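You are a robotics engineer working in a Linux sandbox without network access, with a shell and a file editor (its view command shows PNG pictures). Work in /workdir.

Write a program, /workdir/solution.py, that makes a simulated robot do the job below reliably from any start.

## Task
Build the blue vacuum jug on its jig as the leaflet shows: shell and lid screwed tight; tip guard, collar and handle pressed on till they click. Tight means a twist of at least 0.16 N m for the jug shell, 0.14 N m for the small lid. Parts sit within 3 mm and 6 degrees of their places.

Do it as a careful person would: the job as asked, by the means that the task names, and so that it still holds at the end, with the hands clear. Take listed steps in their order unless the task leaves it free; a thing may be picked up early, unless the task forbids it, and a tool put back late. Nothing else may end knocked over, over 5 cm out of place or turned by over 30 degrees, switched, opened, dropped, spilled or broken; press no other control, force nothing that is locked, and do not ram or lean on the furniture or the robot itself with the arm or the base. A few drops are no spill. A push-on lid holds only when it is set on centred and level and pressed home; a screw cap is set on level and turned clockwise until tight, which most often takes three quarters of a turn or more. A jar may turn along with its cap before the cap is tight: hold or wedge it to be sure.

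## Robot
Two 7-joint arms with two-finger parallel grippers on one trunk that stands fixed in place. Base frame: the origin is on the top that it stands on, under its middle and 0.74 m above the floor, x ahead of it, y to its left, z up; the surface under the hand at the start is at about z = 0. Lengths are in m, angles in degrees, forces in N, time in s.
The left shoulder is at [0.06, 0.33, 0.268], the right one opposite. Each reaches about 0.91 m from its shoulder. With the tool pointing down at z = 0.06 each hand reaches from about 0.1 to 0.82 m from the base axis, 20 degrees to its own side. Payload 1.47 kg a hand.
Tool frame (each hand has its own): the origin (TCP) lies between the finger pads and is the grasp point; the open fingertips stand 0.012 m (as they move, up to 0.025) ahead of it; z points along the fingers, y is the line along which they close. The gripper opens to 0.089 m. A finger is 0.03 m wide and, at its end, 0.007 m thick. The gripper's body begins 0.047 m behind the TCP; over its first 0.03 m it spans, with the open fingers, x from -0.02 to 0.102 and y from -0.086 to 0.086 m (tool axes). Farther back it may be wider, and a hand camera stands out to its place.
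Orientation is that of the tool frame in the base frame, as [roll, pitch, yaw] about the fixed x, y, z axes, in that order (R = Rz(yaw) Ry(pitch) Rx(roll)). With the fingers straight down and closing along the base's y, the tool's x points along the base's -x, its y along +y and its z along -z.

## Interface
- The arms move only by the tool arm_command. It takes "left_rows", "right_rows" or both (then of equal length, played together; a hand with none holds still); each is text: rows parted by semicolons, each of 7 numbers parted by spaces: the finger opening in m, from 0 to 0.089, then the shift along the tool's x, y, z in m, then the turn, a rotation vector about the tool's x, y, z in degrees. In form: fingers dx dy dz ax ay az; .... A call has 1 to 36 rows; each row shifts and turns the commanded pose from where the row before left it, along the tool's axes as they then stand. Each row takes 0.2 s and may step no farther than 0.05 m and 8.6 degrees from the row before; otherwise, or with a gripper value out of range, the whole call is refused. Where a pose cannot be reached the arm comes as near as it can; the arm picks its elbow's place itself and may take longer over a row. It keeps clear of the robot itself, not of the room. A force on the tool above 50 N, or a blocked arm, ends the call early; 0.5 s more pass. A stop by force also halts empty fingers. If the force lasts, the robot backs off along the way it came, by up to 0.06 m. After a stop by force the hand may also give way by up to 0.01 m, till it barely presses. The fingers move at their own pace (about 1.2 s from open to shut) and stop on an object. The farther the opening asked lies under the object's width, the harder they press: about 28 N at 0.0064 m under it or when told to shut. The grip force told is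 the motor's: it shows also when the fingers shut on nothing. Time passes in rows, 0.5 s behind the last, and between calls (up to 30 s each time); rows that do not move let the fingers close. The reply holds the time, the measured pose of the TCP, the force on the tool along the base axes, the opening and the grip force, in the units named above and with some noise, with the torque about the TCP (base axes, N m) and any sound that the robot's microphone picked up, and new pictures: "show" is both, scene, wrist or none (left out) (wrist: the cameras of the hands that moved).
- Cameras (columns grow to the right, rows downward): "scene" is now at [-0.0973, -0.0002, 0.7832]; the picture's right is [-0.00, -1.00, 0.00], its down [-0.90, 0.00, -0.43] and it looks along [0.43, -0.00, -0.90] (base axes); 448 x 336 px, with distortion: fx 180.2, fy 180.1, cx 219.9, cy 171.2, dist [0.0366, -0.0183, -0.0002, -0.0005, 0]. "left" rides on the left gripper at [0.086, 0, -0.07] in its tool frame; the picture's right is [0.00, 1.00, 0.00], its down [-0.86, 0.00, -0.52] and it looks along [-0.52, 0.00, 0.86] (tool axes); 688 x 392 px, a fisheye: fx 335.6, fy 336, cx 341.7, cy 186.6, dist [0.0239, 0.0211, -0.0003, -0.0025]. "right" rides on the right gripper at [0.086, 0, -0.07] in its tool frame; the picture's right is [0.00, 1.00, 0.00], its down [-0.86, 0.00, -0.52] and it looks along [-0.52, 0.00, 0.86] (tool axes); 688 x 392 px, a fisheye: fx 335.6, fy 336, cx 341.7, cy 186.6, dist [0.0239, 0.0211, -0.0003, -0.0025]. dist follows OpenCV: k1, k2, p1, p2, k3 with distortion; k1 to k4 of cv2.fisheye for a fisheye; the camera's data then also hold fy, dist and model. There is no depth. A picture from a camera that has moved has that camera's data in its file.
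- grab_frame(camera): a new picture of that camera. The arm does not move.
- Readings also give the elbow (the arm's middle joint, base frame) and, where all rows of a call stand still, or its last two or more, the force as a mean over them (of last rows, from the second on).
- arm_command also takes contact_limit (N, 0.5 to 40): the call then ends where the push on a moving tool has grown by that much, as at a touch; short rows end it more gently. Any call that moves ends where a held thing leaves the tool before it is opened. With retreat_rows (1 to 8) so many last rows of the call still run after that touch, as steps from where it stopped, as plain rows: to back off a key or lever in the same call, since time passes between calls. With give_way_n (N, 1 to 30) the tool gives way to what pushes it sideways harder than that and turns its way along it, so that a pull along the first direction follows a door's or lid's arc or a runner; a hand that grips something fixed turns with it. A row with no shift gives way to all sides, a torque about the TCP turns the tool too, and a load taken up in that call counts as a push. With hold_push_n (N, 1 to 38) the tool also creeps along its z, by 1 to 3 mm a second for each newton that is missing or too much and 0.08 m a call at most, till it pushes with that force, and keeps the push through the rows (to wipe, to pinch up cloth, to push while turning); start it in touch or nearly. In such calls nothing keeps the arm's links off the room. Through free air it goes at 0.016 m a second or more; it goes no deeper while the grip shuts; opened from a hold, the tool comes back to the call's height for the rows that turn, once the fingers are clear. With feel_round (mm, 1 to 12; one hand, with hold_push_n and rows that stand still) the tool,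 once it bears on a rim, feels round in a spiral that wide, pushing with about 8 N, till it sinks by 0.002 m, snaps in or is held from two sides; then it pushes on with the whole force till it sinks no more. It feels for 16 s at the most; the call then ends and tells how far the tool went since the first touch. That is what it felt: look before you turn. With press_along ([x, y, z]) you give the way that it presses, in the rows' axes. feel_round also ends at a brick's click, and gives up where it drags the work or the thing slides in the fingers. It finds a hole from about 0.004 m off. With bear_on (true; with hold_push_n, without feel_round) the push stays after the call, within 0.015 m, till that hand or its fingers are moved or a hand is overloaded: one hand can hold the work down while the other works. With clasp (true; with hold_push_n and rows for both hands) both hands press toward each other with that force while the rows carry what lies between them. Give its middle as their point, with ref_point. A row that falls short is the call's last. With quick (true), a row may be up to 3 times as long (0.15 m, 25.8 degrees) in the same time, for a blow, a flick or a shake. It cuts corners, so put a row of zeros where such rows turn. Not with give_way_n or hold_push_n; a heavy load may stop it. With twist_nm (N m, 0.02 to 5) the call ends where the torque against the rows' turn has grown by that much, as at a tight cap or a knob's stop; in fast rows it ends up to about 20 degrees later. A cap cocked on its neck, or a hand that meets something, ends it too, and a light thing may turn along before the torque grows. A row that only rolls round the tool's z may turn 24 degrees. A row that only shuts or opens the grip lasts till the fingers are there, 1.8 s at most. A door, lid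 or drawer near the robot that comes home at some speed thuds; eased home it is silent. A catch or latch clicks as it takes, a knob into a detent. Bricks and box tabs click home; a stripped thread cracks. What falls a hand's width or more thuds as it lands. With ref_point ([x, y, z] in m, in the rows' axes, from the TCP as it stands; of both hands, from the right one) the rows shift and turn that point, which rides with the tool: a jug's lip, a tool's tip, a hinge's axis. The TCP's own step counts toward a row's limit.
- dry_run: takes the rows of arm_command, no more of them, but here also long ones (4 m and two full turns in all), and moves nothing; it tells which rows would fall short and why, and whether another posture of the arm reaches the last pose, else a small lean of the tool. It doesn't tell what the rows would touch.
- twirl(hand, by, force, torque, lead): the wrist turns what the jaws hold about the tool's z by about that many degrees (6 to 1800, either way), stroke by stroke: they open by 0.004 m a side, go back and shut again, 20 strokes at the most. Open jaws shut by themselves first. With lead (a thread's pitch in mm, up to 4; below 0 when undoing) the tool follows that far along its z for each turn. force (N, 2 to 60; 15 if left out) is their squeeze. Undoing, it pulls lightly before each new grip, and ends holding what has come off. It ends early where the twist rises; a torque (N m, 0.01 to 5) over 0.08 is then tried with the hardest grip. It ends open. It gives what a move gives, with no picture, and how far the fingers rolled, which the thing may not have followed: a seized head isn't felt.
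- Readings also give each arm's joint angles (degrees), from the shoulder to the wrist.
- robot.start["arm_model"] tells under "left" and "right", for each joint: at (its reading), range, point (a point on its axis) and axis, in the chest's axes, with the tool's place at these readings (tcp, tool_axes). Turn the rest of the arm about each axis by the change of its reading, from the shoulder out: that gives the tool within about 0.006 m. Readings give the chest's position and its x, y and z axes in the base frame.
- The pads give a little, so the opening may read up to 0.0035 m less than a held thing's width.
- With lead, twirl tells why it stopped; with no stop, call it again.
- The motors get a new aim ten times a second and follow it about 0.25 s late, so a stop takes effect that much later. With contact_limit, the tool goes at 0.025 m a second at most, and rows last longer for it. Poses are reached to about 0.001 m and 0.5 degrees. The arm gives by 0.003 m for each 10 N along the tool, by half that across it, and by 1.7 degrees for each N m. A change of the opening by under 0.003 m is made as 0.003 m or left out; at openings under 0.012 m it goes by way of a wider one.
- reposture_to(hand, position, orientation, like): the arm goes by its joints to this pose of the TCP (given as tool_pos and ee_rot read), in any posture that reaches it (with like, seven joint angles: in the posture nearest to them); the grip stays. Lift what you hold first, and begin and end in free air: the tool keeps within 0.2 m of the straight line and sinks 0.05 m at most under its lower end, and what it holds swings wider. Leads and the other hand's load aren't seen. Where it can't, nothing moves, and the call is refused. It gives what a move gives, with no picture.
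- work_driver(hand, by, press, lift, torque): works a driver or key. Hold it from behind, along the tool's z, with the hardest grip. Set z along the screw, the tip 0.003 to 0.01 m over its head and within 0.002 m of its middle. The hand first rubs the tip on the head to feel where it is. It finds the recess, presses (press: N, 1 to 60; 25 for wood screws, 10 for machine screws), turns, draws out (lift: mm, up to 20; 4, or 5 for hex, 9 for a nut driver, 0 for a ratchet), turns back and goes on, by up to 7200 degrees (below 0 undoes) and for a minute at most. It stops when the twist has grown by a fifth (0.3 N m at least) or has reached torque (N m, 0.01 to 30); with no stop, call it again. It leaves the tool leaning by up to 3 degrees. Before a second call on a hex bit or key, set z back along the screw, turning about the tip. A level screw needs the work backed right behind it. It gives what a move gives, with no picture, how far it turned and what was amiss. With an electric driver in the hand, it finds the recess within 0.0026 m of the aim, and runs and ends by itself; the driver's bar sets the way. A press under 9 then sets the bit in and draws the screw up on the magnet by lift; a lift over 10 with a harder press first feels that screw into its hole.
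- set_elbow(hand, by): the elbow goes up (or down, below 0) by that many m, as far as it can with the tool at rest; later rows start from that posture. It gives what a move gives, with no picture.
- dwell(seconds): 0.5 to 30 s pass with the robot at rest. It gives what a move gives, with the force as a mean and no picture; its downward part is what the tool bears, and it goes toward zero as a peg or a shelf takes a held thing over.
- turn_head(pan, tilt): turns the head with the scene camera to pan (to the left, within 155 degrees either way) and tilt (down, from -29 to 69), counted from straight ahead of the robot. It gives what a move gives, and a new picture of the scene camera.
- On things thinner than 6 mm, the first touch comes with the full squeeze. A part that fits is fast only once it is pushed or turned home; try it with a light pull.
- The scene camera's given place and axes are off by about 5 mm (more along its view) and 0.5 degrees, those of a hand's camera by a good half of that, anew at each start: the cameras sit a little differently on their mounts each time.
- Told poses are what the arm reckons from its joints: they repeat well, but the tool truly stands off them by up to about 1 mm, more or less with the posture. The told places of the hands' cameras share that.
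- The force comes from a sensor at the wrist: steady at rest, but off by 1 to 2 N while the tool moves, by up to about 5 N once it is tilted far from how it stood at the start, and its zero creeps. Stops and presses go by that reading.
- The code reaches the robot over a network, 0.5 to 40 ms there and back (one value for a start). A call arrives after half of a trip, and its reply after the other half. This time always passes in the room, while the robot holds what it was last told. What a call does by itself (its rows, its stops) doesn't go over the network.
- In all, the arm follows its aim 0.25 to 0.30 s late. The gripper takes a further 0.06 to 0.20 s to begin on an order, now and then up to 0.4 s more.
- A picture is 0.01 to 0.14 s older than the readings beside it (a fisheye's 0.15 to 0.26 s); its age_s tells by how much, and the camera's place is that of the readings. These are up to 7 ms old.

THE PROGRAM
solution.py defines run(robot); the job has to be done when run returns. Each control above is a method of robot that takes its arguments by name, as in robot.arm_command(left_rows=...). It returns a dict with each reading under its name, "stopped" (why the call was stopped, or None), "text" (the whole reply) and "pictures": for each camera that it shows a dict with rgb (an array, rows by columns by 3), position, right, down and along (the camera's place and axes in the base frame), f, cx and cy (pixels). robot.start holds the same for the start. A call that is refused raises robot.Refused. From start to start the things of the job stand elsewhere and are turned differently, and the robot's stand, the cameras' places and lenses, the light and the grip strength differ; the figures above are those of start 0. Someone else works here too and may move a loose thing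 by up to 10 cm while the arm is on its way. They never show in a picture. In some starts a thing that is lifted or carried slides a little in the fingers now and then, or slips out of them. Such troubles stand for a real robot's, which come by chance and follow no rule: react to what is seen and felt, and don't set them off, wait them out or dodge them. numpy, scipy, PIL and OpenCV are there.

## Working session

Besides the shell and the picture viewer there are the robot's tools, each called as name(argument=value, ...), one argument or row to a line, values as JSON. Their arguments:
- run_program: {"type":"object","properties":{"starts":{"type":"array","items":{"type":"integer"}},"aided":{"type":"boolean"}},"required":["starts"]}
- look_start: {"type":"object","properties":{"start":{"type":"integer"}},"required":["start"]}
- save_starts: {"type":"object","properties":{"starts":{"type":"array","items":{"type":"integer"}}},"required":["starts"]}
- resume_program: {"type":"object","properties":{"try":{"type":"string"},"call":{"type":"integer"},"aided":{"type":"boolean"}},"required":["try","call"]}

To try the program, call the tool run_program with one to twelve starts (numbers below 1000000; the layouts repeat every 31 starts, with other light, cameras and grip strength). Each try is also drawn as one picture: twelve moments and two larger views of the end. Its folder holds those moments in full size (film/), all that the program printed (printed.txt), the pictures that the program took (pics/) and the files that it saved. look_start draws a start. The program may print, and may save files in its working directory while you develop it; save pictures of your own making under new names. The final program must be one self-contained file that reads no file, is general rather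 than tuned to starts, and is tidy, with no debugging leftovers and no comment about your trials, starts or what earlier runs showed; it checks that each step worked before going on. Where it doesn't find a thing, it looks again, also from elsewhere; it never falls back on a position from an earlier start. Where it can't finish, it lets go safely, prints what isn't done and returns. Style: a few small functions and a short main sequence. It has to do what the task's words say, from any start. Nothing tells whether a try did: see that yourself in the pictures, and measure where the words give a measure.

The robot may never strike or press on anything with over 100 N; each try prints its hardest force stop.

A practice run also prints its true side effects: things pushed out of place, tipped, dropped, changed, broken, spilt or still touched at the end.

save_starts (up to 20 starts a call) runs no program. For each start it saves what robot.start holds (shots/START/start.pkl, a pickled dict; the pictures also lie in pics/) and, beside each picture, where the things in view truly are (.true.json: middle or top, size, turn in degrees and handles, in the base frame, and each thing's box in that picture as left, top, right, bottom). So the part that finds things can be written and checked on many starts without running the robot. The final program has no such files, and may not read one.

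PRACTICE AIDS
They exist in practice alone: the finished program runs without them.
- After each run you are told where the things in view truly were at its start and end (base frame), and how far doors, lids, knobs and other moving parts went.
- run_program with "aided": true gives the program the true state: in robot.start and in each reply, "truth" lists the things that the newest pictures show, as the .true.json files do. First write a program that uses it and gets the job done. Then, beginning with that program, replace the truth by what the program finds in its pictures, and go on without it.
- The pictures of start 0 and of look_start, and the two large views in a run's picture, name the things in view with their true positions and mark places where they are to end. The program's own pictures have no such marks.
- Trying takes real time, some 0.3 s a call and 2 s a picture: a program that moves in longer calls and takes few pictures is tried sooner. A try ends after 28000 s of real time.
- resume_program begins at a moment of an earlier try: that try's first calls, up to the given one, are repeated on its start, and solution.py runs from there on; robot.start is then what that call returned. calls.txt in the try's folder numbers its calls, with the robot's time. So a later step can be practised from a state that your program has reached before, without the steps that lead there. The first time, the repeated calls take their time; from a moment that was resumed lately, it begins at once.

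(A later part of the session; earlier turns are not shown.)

View /workdir/m1.png

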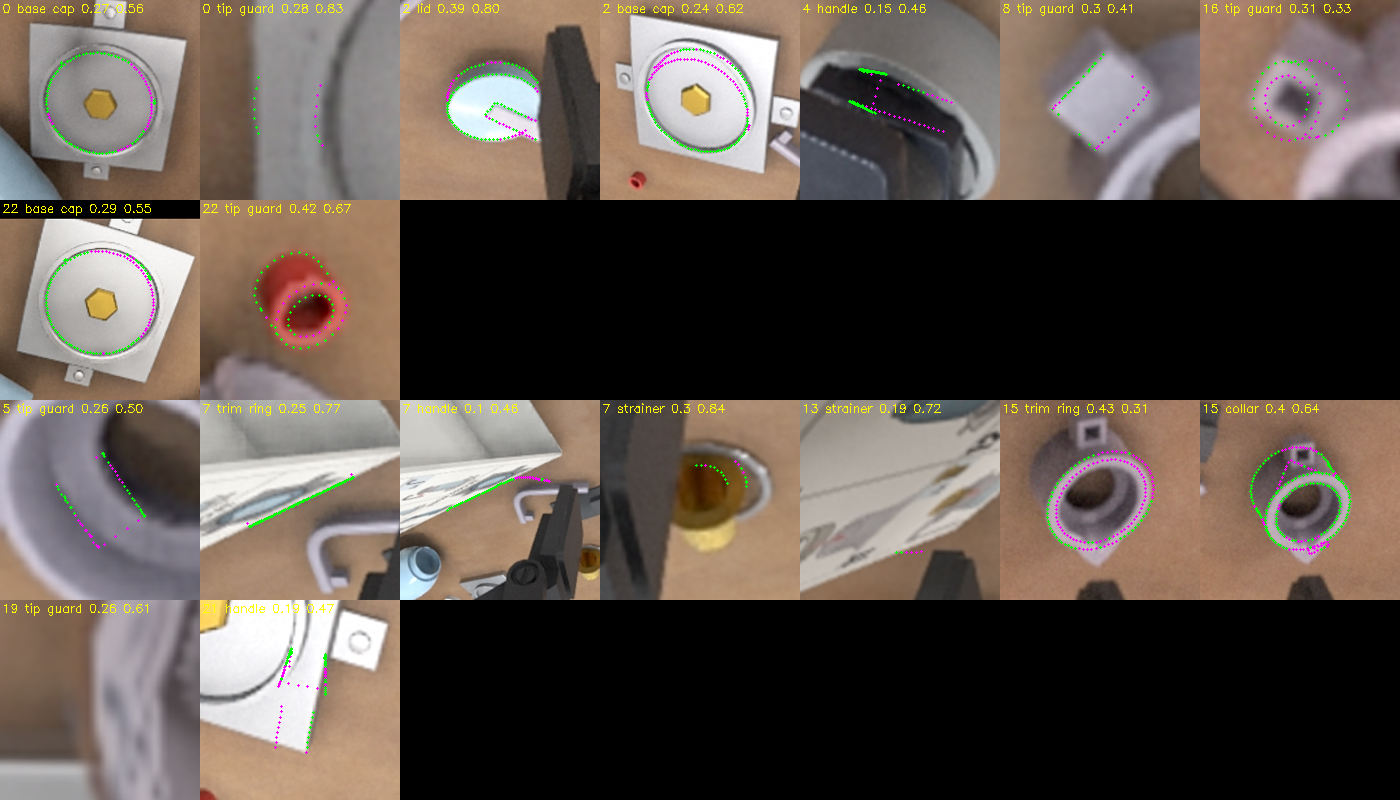

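```bash
cd /workdir && wc -l src/*.py && cat src/1_geometry.py && cat src/2_parts.py
```

```text
  212 src/1_geometry.py
  113 src/2_parts.py
  344 src/3_vision.py
  352 src/4_arms.py
  153 src/5_cell.py
  281 src/6_steps.py
  232 src/7_work.py
 1687 total
import itertools
import math
import warnings
from dataclasses import dataclass, field, replace
from functools import cached_property

import cv2
import numpy as np
from scipy.interpolate import PchipInterpolator
from scipy.sparse.csgraph import dijkstra
from scipy.spatial.transform import Rotation

warnings.filterwarnings("ignore", "Gimbal lock")

MM = 0.001
UP = np.array([0.0, 0.0, 1.0])
OPEN = 0.089
BENCH = np.array([(-0.04, 0.68), (-0.72, 0.84)])


class Trouble(Exception):
    """A step did not work out; the message says what was seen or felt."""


# ---------------------------------------------------------------- geometry

def turn(axis, degrees):
    return Rotation.from_euler(axis, degrees, degrees=True).as_matrix()


def tool_down(yaw, lean=0.0):
    """Fingers down, camera toward `yaw`; with `lean` the fingers point away from the camera's side."""
    return turn("z", yaw) @ turn("y", lean) @ np.diag([1.0, -1.0, -1.0])


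def heading(vector):
    return math.degrees(math.atan2(vector[1], vector[0]))


def wrap(degrees):
    return (degrees + 180.0) % 360.0 - 180.0


def norm(vectors):
    vectors = np.asarray(vectors, float)
    return np.sqrt(np.einsum("...i,...i", vectors, vectors))


@dataclass
class Pose:
    p: np.ndarray = (0, 0, 0)
    R: np.ndarray = field(default_factory=lambda: np.eye(3))

    def __post_init__(self):
        self.p = np.array(self.p, float)

    def __matmul__(self, other):
        return Pose(self.p + self.R @ other.p, self.R @ other.R)

    def inverse(self):
        return Pose(-self.R.T @ self.p, self.R.T)

    def apply(self, points):
        return np.asarray(points) @ self.R.T + self.p

    def shifted(self, by):
        return Pose(self.p + by, self.R)

    def backed(self, by):
        return self.shifted(-by * self.R[:, 2])

    def spun(self, degrees, about):
        """Turned about the vertical through the point `about`."""
        spin = turn("z", degrees)
        return Pose(about + spin @ (self.p - about), spin @ self.R)

    @property
    def yaw(self):
        return heading(self.R[:, 0])

    @property
    def angle(self):
        return math.degrees(Rotation.from_matrix(self.R).magnitude())

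    @property
    def tilt(self):
        return math.degrees(math.acos(np.clip(self.R[2, 2], -1, 1)))


def cylinder(pose, radius, low, high):
    """Distance function of a cylinder along the z axis of `pose`."""
    def distance(points):
        local = (points - pose.p) @ pose.R
        side = np.hypot(local[..., 0], local[..., 1]) - radius
        end = np.maximum(low - local[..., 2], local[..., 2] - high)
        return np.where((side > 0) & (end > 0), np.hypot(side, end), np.maximum(side, end))
    return distance


def polyhedron(pose, faces):
    """Distance function of the solid behind faces given as (normal x, y, z, offset)."""
    faces = np.array(faces, float)
    return lambda points: ((points - pose.p) @ pose.R @ faces[:, :3].T - faces[:, 3]).max(-1)


def nudged(pose, by):
    """The pose shifted (m) and turned (degrees) about its own origin, along and about the outer axes."""
    return Pose(pose.p + by[:3], Rotation.from_rotvec(by[3:], degrees=True).as_matrix() @ pose.R)


def circle(radius, height, count):
    angles = np.arange(count) * 2 * math.pi / count
    return np.column_stack([radius * np.cos(angles), radius * np.sin(angles), np.full(count, height)])


def globe(count):
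    """Directions spread evenly over the sphere."""
    heights, angles = np.linspace(-1, 1, 2 * count + 1)[1::2], 2.4 * np.arange(count)
    return np.column_stack([np.sqrt(1 - heights ** 2) * trig(angles) for trig in (np.cos, np.sin)] + [heights])


class Shape:
    """A body turned from a section of (radius, height) corners, with blocks added, and the edges that it shows:
    round rims (radius, height) and lines through points, or the `flank` lines from along its y. All are in mm."""

    CELL, MARGIN, SIDES = 0.25 * MM, 0.09, globe(200)

    def __init__(self, section=(), rims=(), blocks=(), lines=(), flank=()):
        self.section = np.array(section, float).reshape(-1, 2) * MM
        self.blocks = np.array(blocks, float).reshape(-1, 3, 2) * MM
        self.marks, self.flank = self.dotted(lines), self.dotted(flank)
        self.marks += [(p * MM, np.cross(UP, p) / r) for r, z in rims for p in circle(r, z, int(12 + 2 * r))]
        self.hulls = [np.array(list(itertools.product(*block))) for block in self.blocks]
        self.hulls += [np.array([p for p, _ in self.marks])] if self.marks else []
        self.radius = max([*self.section[:, 0], *norm(np.vstack(self.hulls)[:, :2])])
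        self.height = np.vstack(self.hulls)[:, 2].max()
        self.middle = self.height / 2 * UP
        if len(self.section):
            self.hulls.append(np.vstack([circle(r, z, 24) for r, z in self.section]))
            cells = np.round((self.section + [0, self.MARGIN]) / self.CELL).astype(np.int32)
            solid = cv2.fillPoly(np.zeros((cells.max(0) + int(self.MARGIN / self.CELL))[::-1], np.uint8), [cells], 1)
            outer, inner = (cv2.distanceTransform(m, cv2.DIST_L2, cv2.DIST_MASK_PRECISE) for m in (1 - solid, solid))
            self.table = (outer - inner) * self.CELL

    @staticmethod
    def steps(a, b):
        count = int(np.clip(norm(b - a) / 0.0025, 1, 30))
        return (np.arange(count) + 0.5) / count

    def dotted(self, lines):
        strokes = [(np.array(a) * MM, np.array(b) * MM) for line in lines for a, b in zip(line, line[1:])]
        return [(a + t * (b - a), (b - a) / norm(b - a)) for a, b in strokes for t in self.steps(a, b)]

    def distance(self, points):
        """Signed distance of points given in the body's own frame."""
        least = np.full(points.shape[:-1], np.inf)
        if len(self.section):
            cell = np.stack([points[..., 2] + self.MARGIN, norm(points[..., :2])], -1) / self.CELL
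            inside = np.clip(cell + 0.5, 0, np.array(self.table.shape) - 1).astype(int)
            least = self.table[inside[..., 0], inside[..., 1]] + np.maximum(0, norm(cell - inside) - 1) * self.CELL
        for block in self.blocks:
            beyond = np.maximum(block[:, 0] - points, points - block[:, 1])
            least = np.minimum(least, norm(np.maximum(beyond, 0)) + np.minimum(beyond.max(-1), 0))
        return least

    def at(self, pose):
        return lambda points: self.distance((points - pose.p) @ pose.R)

    def edges(self, eye):
        """Points and directions of the edges and of the outline as seen from `eye` (own frame)."""
        found = list(self.flank if self.flank and abs(eye[1]) > 0.5 * norm(eye - self.middle) else self.marks)
        for (r, z), side in zip(self.section, np.roll(self.section, -1, 0) - self.section):
            for t in self.steps(0, side) if side[1] > 0.3 * norm(side) and r > 0 else []:
                radius, height = r + t * side[0], z + t * side[1]
                cosine = (radius + side[0] / side[1] * (eye[2] - height)) / max(norm(eye[:2]), 1e-6)
                for sign in (-1, 1) if abs(cosine) < 1 else ():
                    angle = math.atan2(eye[1], eye[0]) + sign * math.acos(cosine)
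                    out = np.array([math.cos(angle), math.sin(angle), 0])
                    found.append((radius * out + height * UP, (side[0] * out + side[1] * UP) / norm(side)))
        return np.array(found).transpose(1, 0, 2)

    @cached_property
    def aspects(self):
        """For each of the SIDES, some of the edge points seen from it (about the middle) with their directions,
        and how many such points there are in all."""
        picks, counts = [], []
        for side in self.SIDES:
            eye = self.middle + 0.25 * side
            points, directions = self.edges(eye)
            shown = np.flatnonzero(~hidden(points, eye, [self.distance]))
            pick = shown[np.linspace(0, len(shown) - 1, 48).astype(int)]
            picks.append([points[pick] - self.middle, directions[pick]])
            counts.append(len(shown))
        return np.float32(picks), np.array(counts)

    def depth(self, turns):
        """How far the body reaches down from its middle, for each of the orientations."""
        return -(turns[..., 2, :] @ (np.vstack(self.hulls) - self.middle).T).min(-1)


def hidden(points, eye, solids):
    """Which points have one of the solids between them and the eye."""
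    blocked, lengths = np.zeros(len(points), bool), norm(eye - points)
    for solid in solids:
        rays, along = np.arange(len(points)), np.full(len(points), 1.2 * MM)
        while len(rays):
            gaps = solid(points[rays] + (eye - points[rays]) * (along / lengths[rays])[:, None])
            blocked[rays[gaps < -0.5 * MM]] = True
            along = along + np.maximum(gaps, 0.3 * MM + 0.02 * along)
            going = ~blocked[rays] & (along < lengths[rays] - 0.02)
            rays, along = rays[going], along[going]
    return blocked


# ---------------------------------------------------------------- the things on the bench

def smooth(*corners):
    """A rounded run of a section through the given (radius, height) corners."""
    radii, heights = np.array(corners, float).T
    steps = np.linspace(heights[0], heights[-1], int((heights[-1] - heights[0]) / 2))
    return list(zip(PchipInterpolator(heights, radii)(steps), steps))


def tube(inner, outer, height):
    section = [(inner, 0), (outer, 0), (outer, height), (inner, height)]
    return Shape(section, rims=section[1:])


def oblong(x0, x1, half, z):
    return [(x1, -half, z), (x0, -half, z), (x0, half, z), (x1, half, z), (x1, -half, z)]


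def bend(radius, y):
    """A line along the handle, from its upper end round its corner to its lower end."""
    corner = [(x - 7, y, z + 94) for x, z, _ in circle(radius, 0, 24)[6:13]]
    return [(27.2, y, 94 + radius), *corner, (-7 - radius, y, 15.3)]


def lying(height, tilt):
    return Pose([0, 0, height * MM], turn("y", tilt))


@dataclass(eq=False)
class Thing:
    """What a thing looks like. A tint is the log colour from above less the bench's, as brightness, blue and green;
    `sheen` widens it. `tumbled` lists other ways to rest than upright, each with its tint. `plain` is the least share
    of its edges that a picture of it shows."""
    name: str
    shape: Shape
    tint: tuple
    sheen: float = 1.0
    tumbled: tuple = ()
    headings: range = range(1)
    plain: float = 0.55

    def middle(self, pose):
        return pose.apply(self.shape.middle)

    def least(self, pose):
        return self.plain * (0.73 if pose.tilt > 45 else 1)

    def solid(self, pose):
        if self is LEAFLET:
            return polyhedron(pose, [(-0.866, 0, 0.5, 0.004), (1, 0, 0, 0.2), (0, 1, 0, 0.217), (0, -1, 0, 0.217),
                                     (0, 0, 1, 0.27)])
        return self.shape.at(pose)


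ANY_WAY, NEARLY = range(0, 360, 5), range(-9, 10, 3)
LEAFLET = Thing("leaflet", Shape(
    lines=[[(153, -210, 265), (0, -210, 0), (0, 210, 0), (153, 210, 265)]]), (0.3, 0.2, 0.03), sheen=2,
    headings=range(-12, 13, 4))
JIG = Thing("jig", Shape(
    blocks=[[(-60, 60), (-60, 60), (0, 12)], [(-12, 12), (-82, 82), (0, 3)]],
    lines=[oblong(-60, 60, 60, 12)] + [[(y, x, z) for x, y, z in oblong(s * 82.3, s * 62, 12, 3)[:4]]
                                       for s in (-1, 1)]),
    (0.62, 0.39, 0.02), headings=range(-40, 41, 5))
CUP = Thing("cup", Shape(
    [(7, 0), (40.7, 0), (40.7, 33), (36.5, 33), (36.5, 12), (7, 12)],
    rims=[(40.7, 0), (40.7, 33), (36.5, 33)]), (-0.57, 0.44, 0), sheen=2, plain=0.5)
STAND = Thing("handle stand", Shape(
    blocks=[[(-37, 37), (-20, 20), (0, 4)], [(9.5, 23.4), (-7.8, 7.8), (0, 103)]],
    lines=[oblong(-36.8, 36.8, 20, 4)] + [[(x, y, 10), (x, y, 103)] for x in (9.5, 23.4) for y in (-7.8, 7.8)]),
    (-0.38, 0.36, -0.01), sheen=1.5, headings=ANY_WAY)
CAP = Thing("base cap", Shape(
    [(0, 0), (44, 0), (44, 12), (39.5, 12), (39.5, 20), (37.2, 20), (37.2, 10), (0, 10)],
    rims=[(44, 12), (39.5, 20.1), (37.2, 20.1), (37.2, 10.3), (42, 0)]), (0.29, 0.47, -0.05))
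GUARD = Thing("tip guard", tube(4.8, 7.45, 11.1), (-0.36, -0.39, -0.28), sheen=3, plain=0.3)
CUSHION = Thing("cushion", tube(7.9, 18.1, 11.7), (-0.49, 0.35, -0.01))
LINER = Thing("liner", Shape(
    [(0, 0), (3.5, 0), (3.5, 8), *smooth((29, 8), (33.5, 12), (34.8, 20), (34.8, 68), (31.8, 86), (26.2, 100),
                                         (19.2, 111)), (19.2, 135.8), (15.3, 135.8), (15.3, 100), (0, 100)],
    rims=[(19.2, 135.8), (15.3, 135.8)]),
    (-0.45, 0.54, -0.11), sheen=1.5,
    tumbled=((lying(35.5, 92), (0.12, 0.41, -0.04)), (lying(26.5, 75.2), (0.12, 0.41, -0.04))))
GASKET = Thing("gasket", tube(14.6, 22.2, 11), (0.07, 0.22, 0))
SHELL = Thing("shell", Shape(
    [(42, 0), *smooth((44, 0), (44.2, 30), (43.4, 60), (41.2, 85), (36.8, 104), (30.3, 120.7)),
     (25.2, 120.7), (25.2, 136.4), (22.5, 136.4), (22.5, 117), (33, 104), (40, 60)],
    rims=[(44, 0), (30.3, 120.7), (25.2, 136.4), (22.5, 136.4)]),
    (-0.31, 0.77, 0.02), sheen=2, tumbled=((lying(47.7, 93.6), (0.52, 0.69, 0.04)),))
RING = Thing("trim ring", Shape(
    [(26.3, 0), (31, 0), (31, 4.3), (26.3, 4.3)], rims=[(26.3, 4.3), (31, 4.3)]), (0.14, 0.07, -0.01))
COLLAR = Thing("collar", Shape(
    [(26, 0), (30.6, 0), (29.7, 8), (29.7, 35), (22.5, 35), (22.5, 14), (15.5, 14), (15.5, 11), (26, 11)],
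    rims=[(30.6, 0.2), (29.7, 35), (22.5, 35), (26, 0)],
    blocks=[[(-44, -28), (-7.8, 7.8), (12, 25)], [(20, 38), (-7, 7), (27, 36)]],
    lines=[[(25.4, -15.5, 35), (43.9, 0, 35.6), (25.4, 15.5, 35)], oblong(-44, -30, 7.9, 25.1)[:4],
           oblong(-40.7, -32.5, 4.1, 25.1)]), (-0.14, 0.38, -0.05), headings=ANY_WAY)
HANDLE = Thing("handle", Shape(
    blocks=[[(-16, 27), (-6.5, 6.5), (105.5, 114)], [(-26, -19), (-6.5, 6.5), (15, 106)],
            [(16, 23.5), (-4, 4), (94, 104)]],
    lines=[[(27.3, y, 110.8), (-7.8, y, 110.8), (-19.5, y, 105.9), (-24.4, y, 94.2), (-24.4, y, 16)]
           for y in (-7.45, 7.45)] + [[(x, -6, z), (x, 6, z)] for x, z in ((27.3, 114.1), (-26.3, 16))],
    flank=[bend(19.9, y) + bend(12.1, y)[::-1] + bend(19.9, y)[:1] for y in (-6.6, 6.6)]
    + [[(16, y, 105), (16, y, 95), (24, y, 95), (24, y, 105)] for y in (-4, 4)]),
    (-0.38, 0.36, -0.01), headings=ANY_WAY)
STRAINER = Thing("strainer", Shape(
    [(0, 0), (13, 0), (14, 40), (21.2, 40), (21.2, 42), (12.5, 42), (12, 2), (0, 2)],
    rims=[(13, 0), (21.2, 42), (12.5, 42)]), (-0.3, -0.4, 0.17), sheen=4)
LID = Thing("lid", Shape(
    [(0, 0), (21, 0), (21, 13), (30.1, 13), (30.1, 25), (0, 25)], rims=[(30.1, 14.5), (30.1, 25.1), (20, 0)],
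    blocks=[[(-44, 3), (-7, 7), (25, 27)], [(-44, -30), (-7, 7), (27, 31)]],
    lines=[[(-40, -7, 31.3), (3.7, -7, 27), (3.7, 7, 27), (-40, 7, 31.3)], [(-44.3, -3, 31.3), (-44.3, 3, 31.3)]]),
    (0.67, 0.57, 0.02), headings=ANY_WAY)
```

```bash
cd /workdir && cat src/3_vision.py
```

```text
# ---------------------------------------------------------------- seeing

TINT_AXES = np.array([[1 / 3, -1, -0.5], [1 / 3, 0, 1], [1 / 3, 1, -0.5]])


def sample(image, pixels):
    if not pixels.size:
        return np.zeros(pixels.shape[:-1] + image.shape[2:])
    grid = pixels.astype(np.float32).reshape(-1, pixels.shape[-2], 2)
    return cv2.remap(image, grid, None, cv2.INTER_LINEAR).reshape(pixels.shape[:-1] + image.shape[2:])


def square(reach, step):
    """Level shifts that fill a square."""
    steps = np.arange(-math.ceil(reach / step), math.ceil(reach / step) + 1) * step
    return np.array(list(itertools.product(steps, steps, [0])))


def bench_grid(spans, level, cell):
    x, y = (np.arange(low, high, cell) for low, high in spans)
    return np.stack(np.broadcast_arrays(x[:, None], y, level), -1)


def edge_field(tone, floor):
    """Per pixel: the edge's direction as a doubled-angle vector of length 0 to 1, and its contrast."""
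    smooth = cv2.GaussianBlur(tone, (0, 0), 0.7)
    gx, gy = cv2.Sobel(smooth, -1, 1, 0) / 8, cv2.Sobel(smooth, -1, 0, 1) / 8
    power = (gx * gx + gy * gy).sum(2)
    scale = power + max(floor ** 2, 6 * np.median(power[power > 0]))
    return np.dstack([(gx * gx - gy * gy).sum(2) / scale, 2 * (gx * gy).sum(2) / scale, np.sqrt(power)])


def adjust(misfit, count):
    """Robust least squares for `count` unknowns, each in units of its expected spread around zero."""
    x = np.zeros(count)
    for scale in (20, 5, 2, 1, 0.5, 0.5, 0.5):
        errors = misfit(x)
        J = np.array([misfit(x + 0.01 * step) - errors for step in np.eye(count)]) / 0.01
        weighted = J / (1 + (errors / scale) ** 2)
        x -= np.linalg.solve(weighted @ J.T + np.eye(count), weighted @ errors + x)
    return x


class View:
    """A hand camera's picture, with the camera's pose and the solids that are in its way."""

    def __init__(self, picture, mount, blinds):
        axes = np.array([picture[name] for name in ("right", "down", "along")]).T
        self.told = Pose(picture["position"], Rotation.from_matrix(axes).as_matrix())
        self.pose, self.blinds = self.told @ mount, blinds
        self.focal, self.middle = np.array([picture["f"], picture["fy"]]), np.array([picture["cx"], picture["cy"]])
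        self.lens = [*picture["dist"][::-1], 1]
        self.tone = np.log(picture["rgb"].astype(np.float32) + 15)
        self.field = edge_field(self.tone, 0.025)
        self.free = np.pad(np.ones(np.array(self.tone.shape[:2]) - 8, np.float32), 4)

    def project(self, points, camera=None):
        local = (points - (camera or self.pose).p) @ (camera or self.pose).R
        off = norm(local[..., :2]) + 1e-9
        angle = np.arctan2(off, local[..., 2])
        return local[..., :2] * (angle * np.polyval(self.lens, angle ** 2) / off)[..., None] * self.focal + self.middle

    def covers(self, pixels):
        return sample(self.free, pixels) > 0.5

    def claim(self, shape, pose):
        """Leave the pixels of a known thing out of all later searches."""
        for hull in shape.hulls:
            corners = cv2.convexHull(np.clip(self.project(pose.apply(hull)), -1e4, 1e4).round().astype(np.int32))
            cv2.fillConvexPoly(self.free, corners, 0)
            cv2.polylines(self.free, [corners], True, 0, 2)

    def discount(self, shape, pose):
        """Leave just the edges of a known thing out, for something may lie on it."""
        points, directions, _ = self.outline(shape, pose)
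        ends = self.project(points[:, None] + [[-1.7 * MM], [1.7 * MM]] * directions[:, None])
        cv2.polylines(self.free, list(ends.round().astype(np.int32)), False, 0, 4)

    def trace(self, points, directions):
        """The pixels of edge points, and the edges' normals in the picture."""
        pixels = self.project(points)
        along = self.project(points + MM * directions) - pixels
        return pixels, along[..., ::-1] * [1, -1] / norm(along)[..., None]

    def outline(self, shape, pose):
        """Points and directions of the shape's edges that this picture should show, and what share of all they are."""
        points, directions = shape.edges(pose.inverse().apply(self.pose.p))
        points, directions = pose.apply(points), directions @ pose.R.T
        facing = ~hidden(points, self.pose.p, [shape.at(pose)])
        shown = facing & self.covers(self.project(points)) & ~hidden(points, self.pose.p, self.blinds)
        return points[shown], directions[shown], shown.sum() / max(facing.sum(), 1)

    def evidence(self, pixels, normals):
        """How clearly an edge with the given normal runs through each pixel (-1 to 1), and its contrast."""
        field_here = sample(self.field, pixels)
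        nx, ny = normals[..., 0], normals[..., 1]
        return field_here[..., 0] * (nx * nx - ny * ny) + field_here[..., 1] * 2 * nx * ny, field_here[..., 2]

    def match(self, pixels, normals, reach):
        """For each pixel, how far along its normal the nearest edge lies (nan beyond `reach`)."""
        offsets = np.arange(-reach - 0.5, reach + 0.6, 0.5)
        clear, contrast = self.evidence(pixels[:, None] + offsets[:, None] * normals[:, None], normals[:, None])
        before, here, after = contrast[:, :-2], contrast[:, 1:-1], contrast[:, 2:]
        peak = (here > before) & (here >= after) & (clear[:, 1:-1] > 0.3)
        exact = offsets[1:-1] + 0.25 * (before - after) / np.minimum(before - 2 * here + after, -1e-9)
        nearest = np.where(peak, abs(exact), np.inf).argmin(1)
        return np.where(peak.any(1), exact[np.arange(len(pixels)), nearest], np.nan)

    def misfit(self, shape, pose, reach):
        """A function that tells how far the edges seen lie from the shape's, for another pose of it or the camera."""
        points, directions, _ = self.outline(shape, pose)
        pixels, normals = self.trace(points, directions)
        seen = pixels + self.match(pixels, normals, reach)[:, None] * normals
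        points, normals, seen = (a[np.isfinite(seen[:, 0])] for a in (pose.inverse().apply(points), normals, seen))
        return lambda other, camera=None: ((self.project(other.apply(points), camera) - seen) * normals).sum(1)

    def agreement(self, shape, pose, sight=0.25):
        """The share of the shape's edges that the picture shows in place; nan if under `sight` of them are in view."""
        points, directions, shown = self.outline(shape, pose)
        return (abs(self.match(*self.trace(points, directions), 1.5)) < 1).mean() if shown > sight else math.nan

    def slide(self, shape, poses, shifts):
        """The one of the poses, moved by the one of the shifts, that lays the shape's edges best on the picture's."""
        best, found = -math.inf, poses[0]
        for pose in poses:
            points, directions, _ = self.outline(shape, pose)
            if len(points):
                scores = self.evidence(*self.trace(points + shifts[:, None], directions))[0].mean(1)
                if scores.max() > best:
                    best, found = scores.max(), pose.shifted(shifts[scores.argmax()])
        return found

    def fit(self, shape, pose, play, frame=None):
        """Fit the pose to the nearest edges; `play` is how far it may shift along and turn about the frame's axes."""
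        frame = frame or Pose(pose.p)
        local = frame.inverse() @ pose

        def moved(x):
            return frame @ nudged(Pose([0, 0, 0]), play * x) @ local

        for reach in (3, 2, 1.5):
            misfit = self.misfit(shape, pose, reach)
            pose = moved(adjust(lambda x: misfit(moved(x)), 6))
        return pose

    @cached_property
    def gaps(self):
        """For each of twelve directions, how far each pixel is from an edge that runs that way; nan if not free."""
        plain = [np.uint8(self.field[..., :2] @ way[:2] * self.free < 0.6) for way in circle(1, 0, 12)]
        return np.where(self.free, [cv2.distanceTransform(mask, cv2.DIST_L2, 3) for mask in plain], np.nan)

    def likeness(self, shape, middles, turns, slack):
        """For many poses at once, how much of the shape's edges lies within about `slack` of the picture's."""
        picks, counts = shape.aspects
        eyes = np.einsum("nij,ni->nj", turns, self.pose.p - middles)
        sides = (eyes @ shape.SIDES.T).argmax(1)
        points, directions = (picks[sides] @ turns.transpose(0, 2, 1)[:, None]).transpose(1, 0, 2, 3)
        pixels, normals = self.trace(points + middles[:, None], directions)
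        ways = np.round(np.arctan2(normals[..., 1], normals[..., 0]) * 12 / math.pi).astype(int) % 12
        x, y = np.clip(pixels + 0.5, 0, np.array(self.free.shape[::-1]) - 1).astype(int).transpose(2, 0, 1)
        far = self.gaps[ways, y, x] * (norm(eyes) / self.focal[0] / slack)[:, None]
        return np.nan_to_num(1 / (1 + far * far) - 0.3).mean(1) * np.sqrt(counts[sides] / counts.max())

    def locate(self, thing, pose, reach, spins=None):
        """The pose of a thing at rest within `reach` of the given one and turned from it by about one of the spins."""
        spins = spins or (NEARLY if pose.tilt > 30 else thing.headings)
        pixel = norm(thing.middle(pose) - self.pose.p) / self.focal[0]
        pose = self.slide(thing.shape, [pose], square(reach, pixel))
        pose = self.slide(thing.shape, [pose.spun(s, thing.middle(pose)) for s in spins], square(5 * pixel, pixel))
        return self.fit(thing.shape, pose, np.array([3 * MM, 3 * MM, 0.3 * MM, 0, 0, 3 * (len(spins) > 1)]))

    def plan(self, level, cell):
        """The picture laid onto the level plane at that height: cell centres, log colours and what is in sight."""
        coarse = bench_grid(BENCH, level, 0.012)
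        shown = self.covers(self.project(coarse))
        shown[shown] = ~hidden(coarse[shown], self.pose.p, self.blinds)
        covered = np.vstack([coarse[shown], self.pose.p])[:, :2]
        places = bench_grid(np.array([covered.min(0) - 0.012, covered.max(0) + 0.012]).T, level, cell)
        pixels = self.project(places)
        clear = self.covers(pixels) & (sample(np.float32(shown), (places[..., 1::-1] - BENCH[::-1, 0]) / 0.012) > 0)
        blur = 0.4 * cell * self.focal[0] / (self.pose.p[2] - level)
        return places, sample(cv2.GaussianBlur(self.tone, (0, 0), blur), pixels), clear

    @cached_property
    def bench_tone(self):
        _, tones, clear = self.plan(0, 0.01)
        return np.median(tones[clear], 0)

    def guesses(self, thing, rest, tint):
        """(score, pose) for the places where the thing, resting that way, matches the picture in outline and tint."""
        eye = rest.inverse().apply(3 * UP)
        points, directions = thing.shape.edges(eye)
        shown = ~hidden(points, eye, [thing.shape.distance]) & (abs(directions @ rest.R[2]) < 0.7)
        points, directions = rest.apply(points[shown]), directions[shown] @ rest.R.T
        level = np.percentile(points[:, 2], 70 - rest.tilt / 3)
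        near = abs(points[:, 2] - level) < 0.012 + rest.tilt / 5000
        middle = (points[near].min(0) + points[near].max(0)) / 2 * [1, 1, 0] * (rest.tilt > 0)
        points, directions = points[near] - middle, directions[near]
        size = np.median(norm(points[:, :2]))
        headings = ANY_WAY[::2] if rest.tilt else [0] if len(thing.shape.section) else thing.headings
        cell = max(0.0015, size / (12 if len(headings) > 1 else 20))
        places, tones, clear = self.plan(level, cell)
        edges = cv2.split(edge_field(tones, 0.04) * clear[..., None])
        half = int(norm(points[:, :2]).max() / cell) + 2
        spins, maps = [turn("z", degrees) for degrees in headings], []
        for spin in spins:
            dx, dy = spin[:2] @ directions.T
            kernels = np.zeros((2 * half + 1, 2 * half + 1, 2), np.float32)
            np.add.at(kernels, tuple(np.round(spin[:2] @ points.T / cell).astype(int) + half),
                      np.column_stack([dx * dx - dy * dy, -2 * dx * dy]) / len(points))
            maps.append(sum(cv2.filter2D(edges[k], -1, kernels[..., k]) for k in (0, 1)))
        tints = (cv2.GaussianBlur(tones, (0, 0), 0.5 * size / cell) - self.bench_tone) @ TINT_AXES
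        unlike = np.maximum(0, abs(tints - tint) - np.array([0.3, 0.06, 0.03]) * thing.sheen) @ [0.5, 2, 4]
        scores, found = np.max(maps, 0) - unlike, []
        for _ in range(3):
            best = np.unravel_index(scores.argmax(), scores.shape)
            spin = spins[np.argmax([m[best] for m in maps])]
            found.append((scores[best], Pose(places[best] * [1, 1, 0] - spin @ middle, spin) @ rest))
            scores[norm(places - places[best]) < 0.025] = -1
        return found


class Sighting:
    """Stands in for a shape, with just the edges that one picture showed of it, and just where it showed them."""

    def __init__(self, view, shape, pose):
        points, directions, _ = view.outline(shape, pose)
        pixels, normals = view.trace(points, directions)
        across = np.cross(points - view.pose.p, directions) / 100
        share = view.match(pixels, normals, 3) / ((view.project(points + across) - pixels) * normals).sum(1)
        points = pose.inverse().apply(points + share[:, None] * across)
        self.seen = np.array([points, directions @ pose.R])[:, np.isfinite(share)]

    def edges(self, eye):
        return self.seen

    def at(self, pose):
        return lambda points: np.ones(len(points))


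def confirm(thing, pose, views):
    """How well the views, two at least, agree on a thing near that pose, and its pose in the best of them."""
    poses = [view.locate(thing, pose, 0.010) for view in views]
    shares = np.array([view.agreement(thing.shape, seen) for view, seen in zip(views, poses)])
    weights = np.isfinite(shares) / norm([view.pose.p - pose.p for view in views]) ** 3
    if np.count_nonzero(weights) < 2:
        return 0, pose
    return np.nansum(shares * weights) / weights.sum(), poses[np.nanargmax(shares * weights)]


def find(thing, views, hints=()):
    """The pose of a thing on the bench if the views agree on it, else None. `hints` are poses worth a try."""
    guesses = [(score, pose, view) for view in views for rest, tint in ((Pose([0, 0, 0]), thing.tint), *thing.tumbled)
               for score, pose in view.guesses(thing, rest, tint) if score > 0.35]
    guesses = sorted(guesses, key=lambda guess: -guess[0])[:8] + [(0.6, h, view) for h in hints for view in views]
    best, found = 0, None
    DEBUG.clear()
    for score, pose, view in guesses:
        if score / 2 + 1 < best or (found and norm(pose.p - found.p) < 0.008):
            continue
        pose = view.locate(thing, pose, 0.004 + thing.shape.radius / 6)
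        if view.agreement(thing.shape, pose) > 0.8 * thing.least(pose):
            share, pose = confirm(thing, pose, views)
            DEBUG.append((score, share, pose, view))
            if share > thing.least(pose) and score / 2 + share > best:
                best, found = score / 2 + share, pose
    return found
DEBUG=[]


def scatter(thing, low, high, count, rng):
    """Middles and orientations for a thing whose lowest point is somewhere in a box, most of them much like a rest."""
    def shaken(turns):
        return Rotation.from_rotvec(rng.normal(0, 0.2, (len(turns), 3))).as_matrix() @ turns

    pool = Rotation.random(1200, rng).as_matrix()
    for start in range(0, 1200, 100):
        other = shaken(pool[start:])
        lower = thing.shape.depth(other) < thing.shape.depth(pool[start:])
        pool[start:][lower] = other[lower]
    pool[::8] = np.eye(3)
    picks, places = rng.integers(1200, size=count), rng.uniform(low, high, (count, 3))
    places[::2, 2] = low[2]
    spins = Rotation.from_rotvec(np.outer(rng.uniform(0, 2 * math.pi, count), UP)).as_matrix()
    return places + np.outer(thing.shape.depth(pool)[picks], UP), spins @ pool[picks]


def hunt(thing, views, low, high):
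    """The likeliest poses of a thing that may lie any way up in a box: random ones, bettered in ever smaller steps."""
    def score(middles, turns, slack):
        return sum(view.likeness(shape, middles, turns, max(slack * size, 0.6 * MM)) for view in views)

    shape, rng = thing.shape, np.random.default_rng(0)
    size = np.median(norm(np.vstack(shape.hulls) - shape.middle))
    batches = [scatter(thing, low, high, 5000, rng) for _ in range(4 + int(np.prod((high - low)[:2]) / size ** 2 / 40))]
    scores = np.concatenate([score(*batch, 0.2) for batch in batches])
    middles, turns = (np.concatenate(part) for part in zip(*batches))
    for count, spread in zip(np.geomspace(400, 6, 24).astype(int), np.geomspace(0.2, 0.03, 24)):
        order = np.argsort(-scores)[:5000]
        kinds = np.round(np.hstack([middles / size, turns[:, :, 2]])[order] * 2)
        best = order[np.sort(np.unique(kinds, axis=0, return_index=True)[1])[:count]]
        steps = rng.normal(0, spread, (len(best), 2000 // count, 6)) * (np.arange(2000 // count) > 0)[:, None]
        middles = (middles[best, None] + 0.7 * size * steps[..., :3]).reshape(-1, 3)
        turns = Rotation.from_rotvec(steps[..., 3:].reshape(-1, 3)).as_matrix() @ turns[best].repeat(2000 // count, 0)
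        middles[:, 2] = np.maximum(middles[:, 2], shape.depth(turns))
        scores = score(middles, turns, spread)
        keep = scores.reshape(len(best), -1).argmax(1) + np.arange(len(best)) * (2000 // count)
        middles, turns, scores = middles[keep], turns[keep], scores[keep]
    return [Pose(middle - R @ shape.middle, R) for middle, R in zip(middles, turns)]


def fit_all(shape, pose, views):
    """Fit all six freedoms of the pose to the nearest edges in all views."""
    def moved(x):
        return nudged(pose @ Pose(shape.middle), x * [2 * MM, 2 * MM, 2 * MM, 3, 3, 3]) @ Pose(-shape.middle)

    for reach in (3, 2, 1.5):
        misfits = [view.misfit(shape, pose, reach) for view in views]
        pose = moved(adjust(lambda x: np.concatenate([misfit(moved(x)) for misfit in misfits]), 6))
    return pose


def calibrate(views, jig):
    """The camera's offset on its mount and the jig's pose, from one hand's views of the jig."""
    def state(x):
        return (nudged(Pose([0, 0, 0]), x[:6] * [3 * MM, 3 * MM, 5 * MM, 0.3, 0.3, 0.3]),
                nudged(jig, x[6:] * [5 * MM, 5 * MM, 0.5 * MM, 0.1, 0.1, 1]))

    def errors(x):
        mount, pose = state(x)
        return np.concatenate([misfit(pose, view.told @ mount) for misfit, view in zip(misfits, views)])

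    loose = np.array([3 * MM, 3 * MM, 6 * MM, 0.5, 0.5, 1])
    misfits = [view.misfit(JIG.shape, view.fit(JIG.shape, view.locate(JIG, jig, 0.014, range(-3, 4)), loose), 1.5) for view in views]
    for reach in (3, 2, 1.5):
        mount, pose = state(adjust(errors, 12))
        for view in views:
            view.pose = view.told @ mount
        misfits = [view.misfit(JIG.shape, pose, reach) for view in views]
    if not np.nanmedian([view.agreement(JIG.shape, pose) for view in views]) > 0.4:
        raise Trouble("the pictures of the jig do not agree with each other")
    return mount, Pose(pose.p * [1, 1, 0], turn("z", pose.yaw))
```

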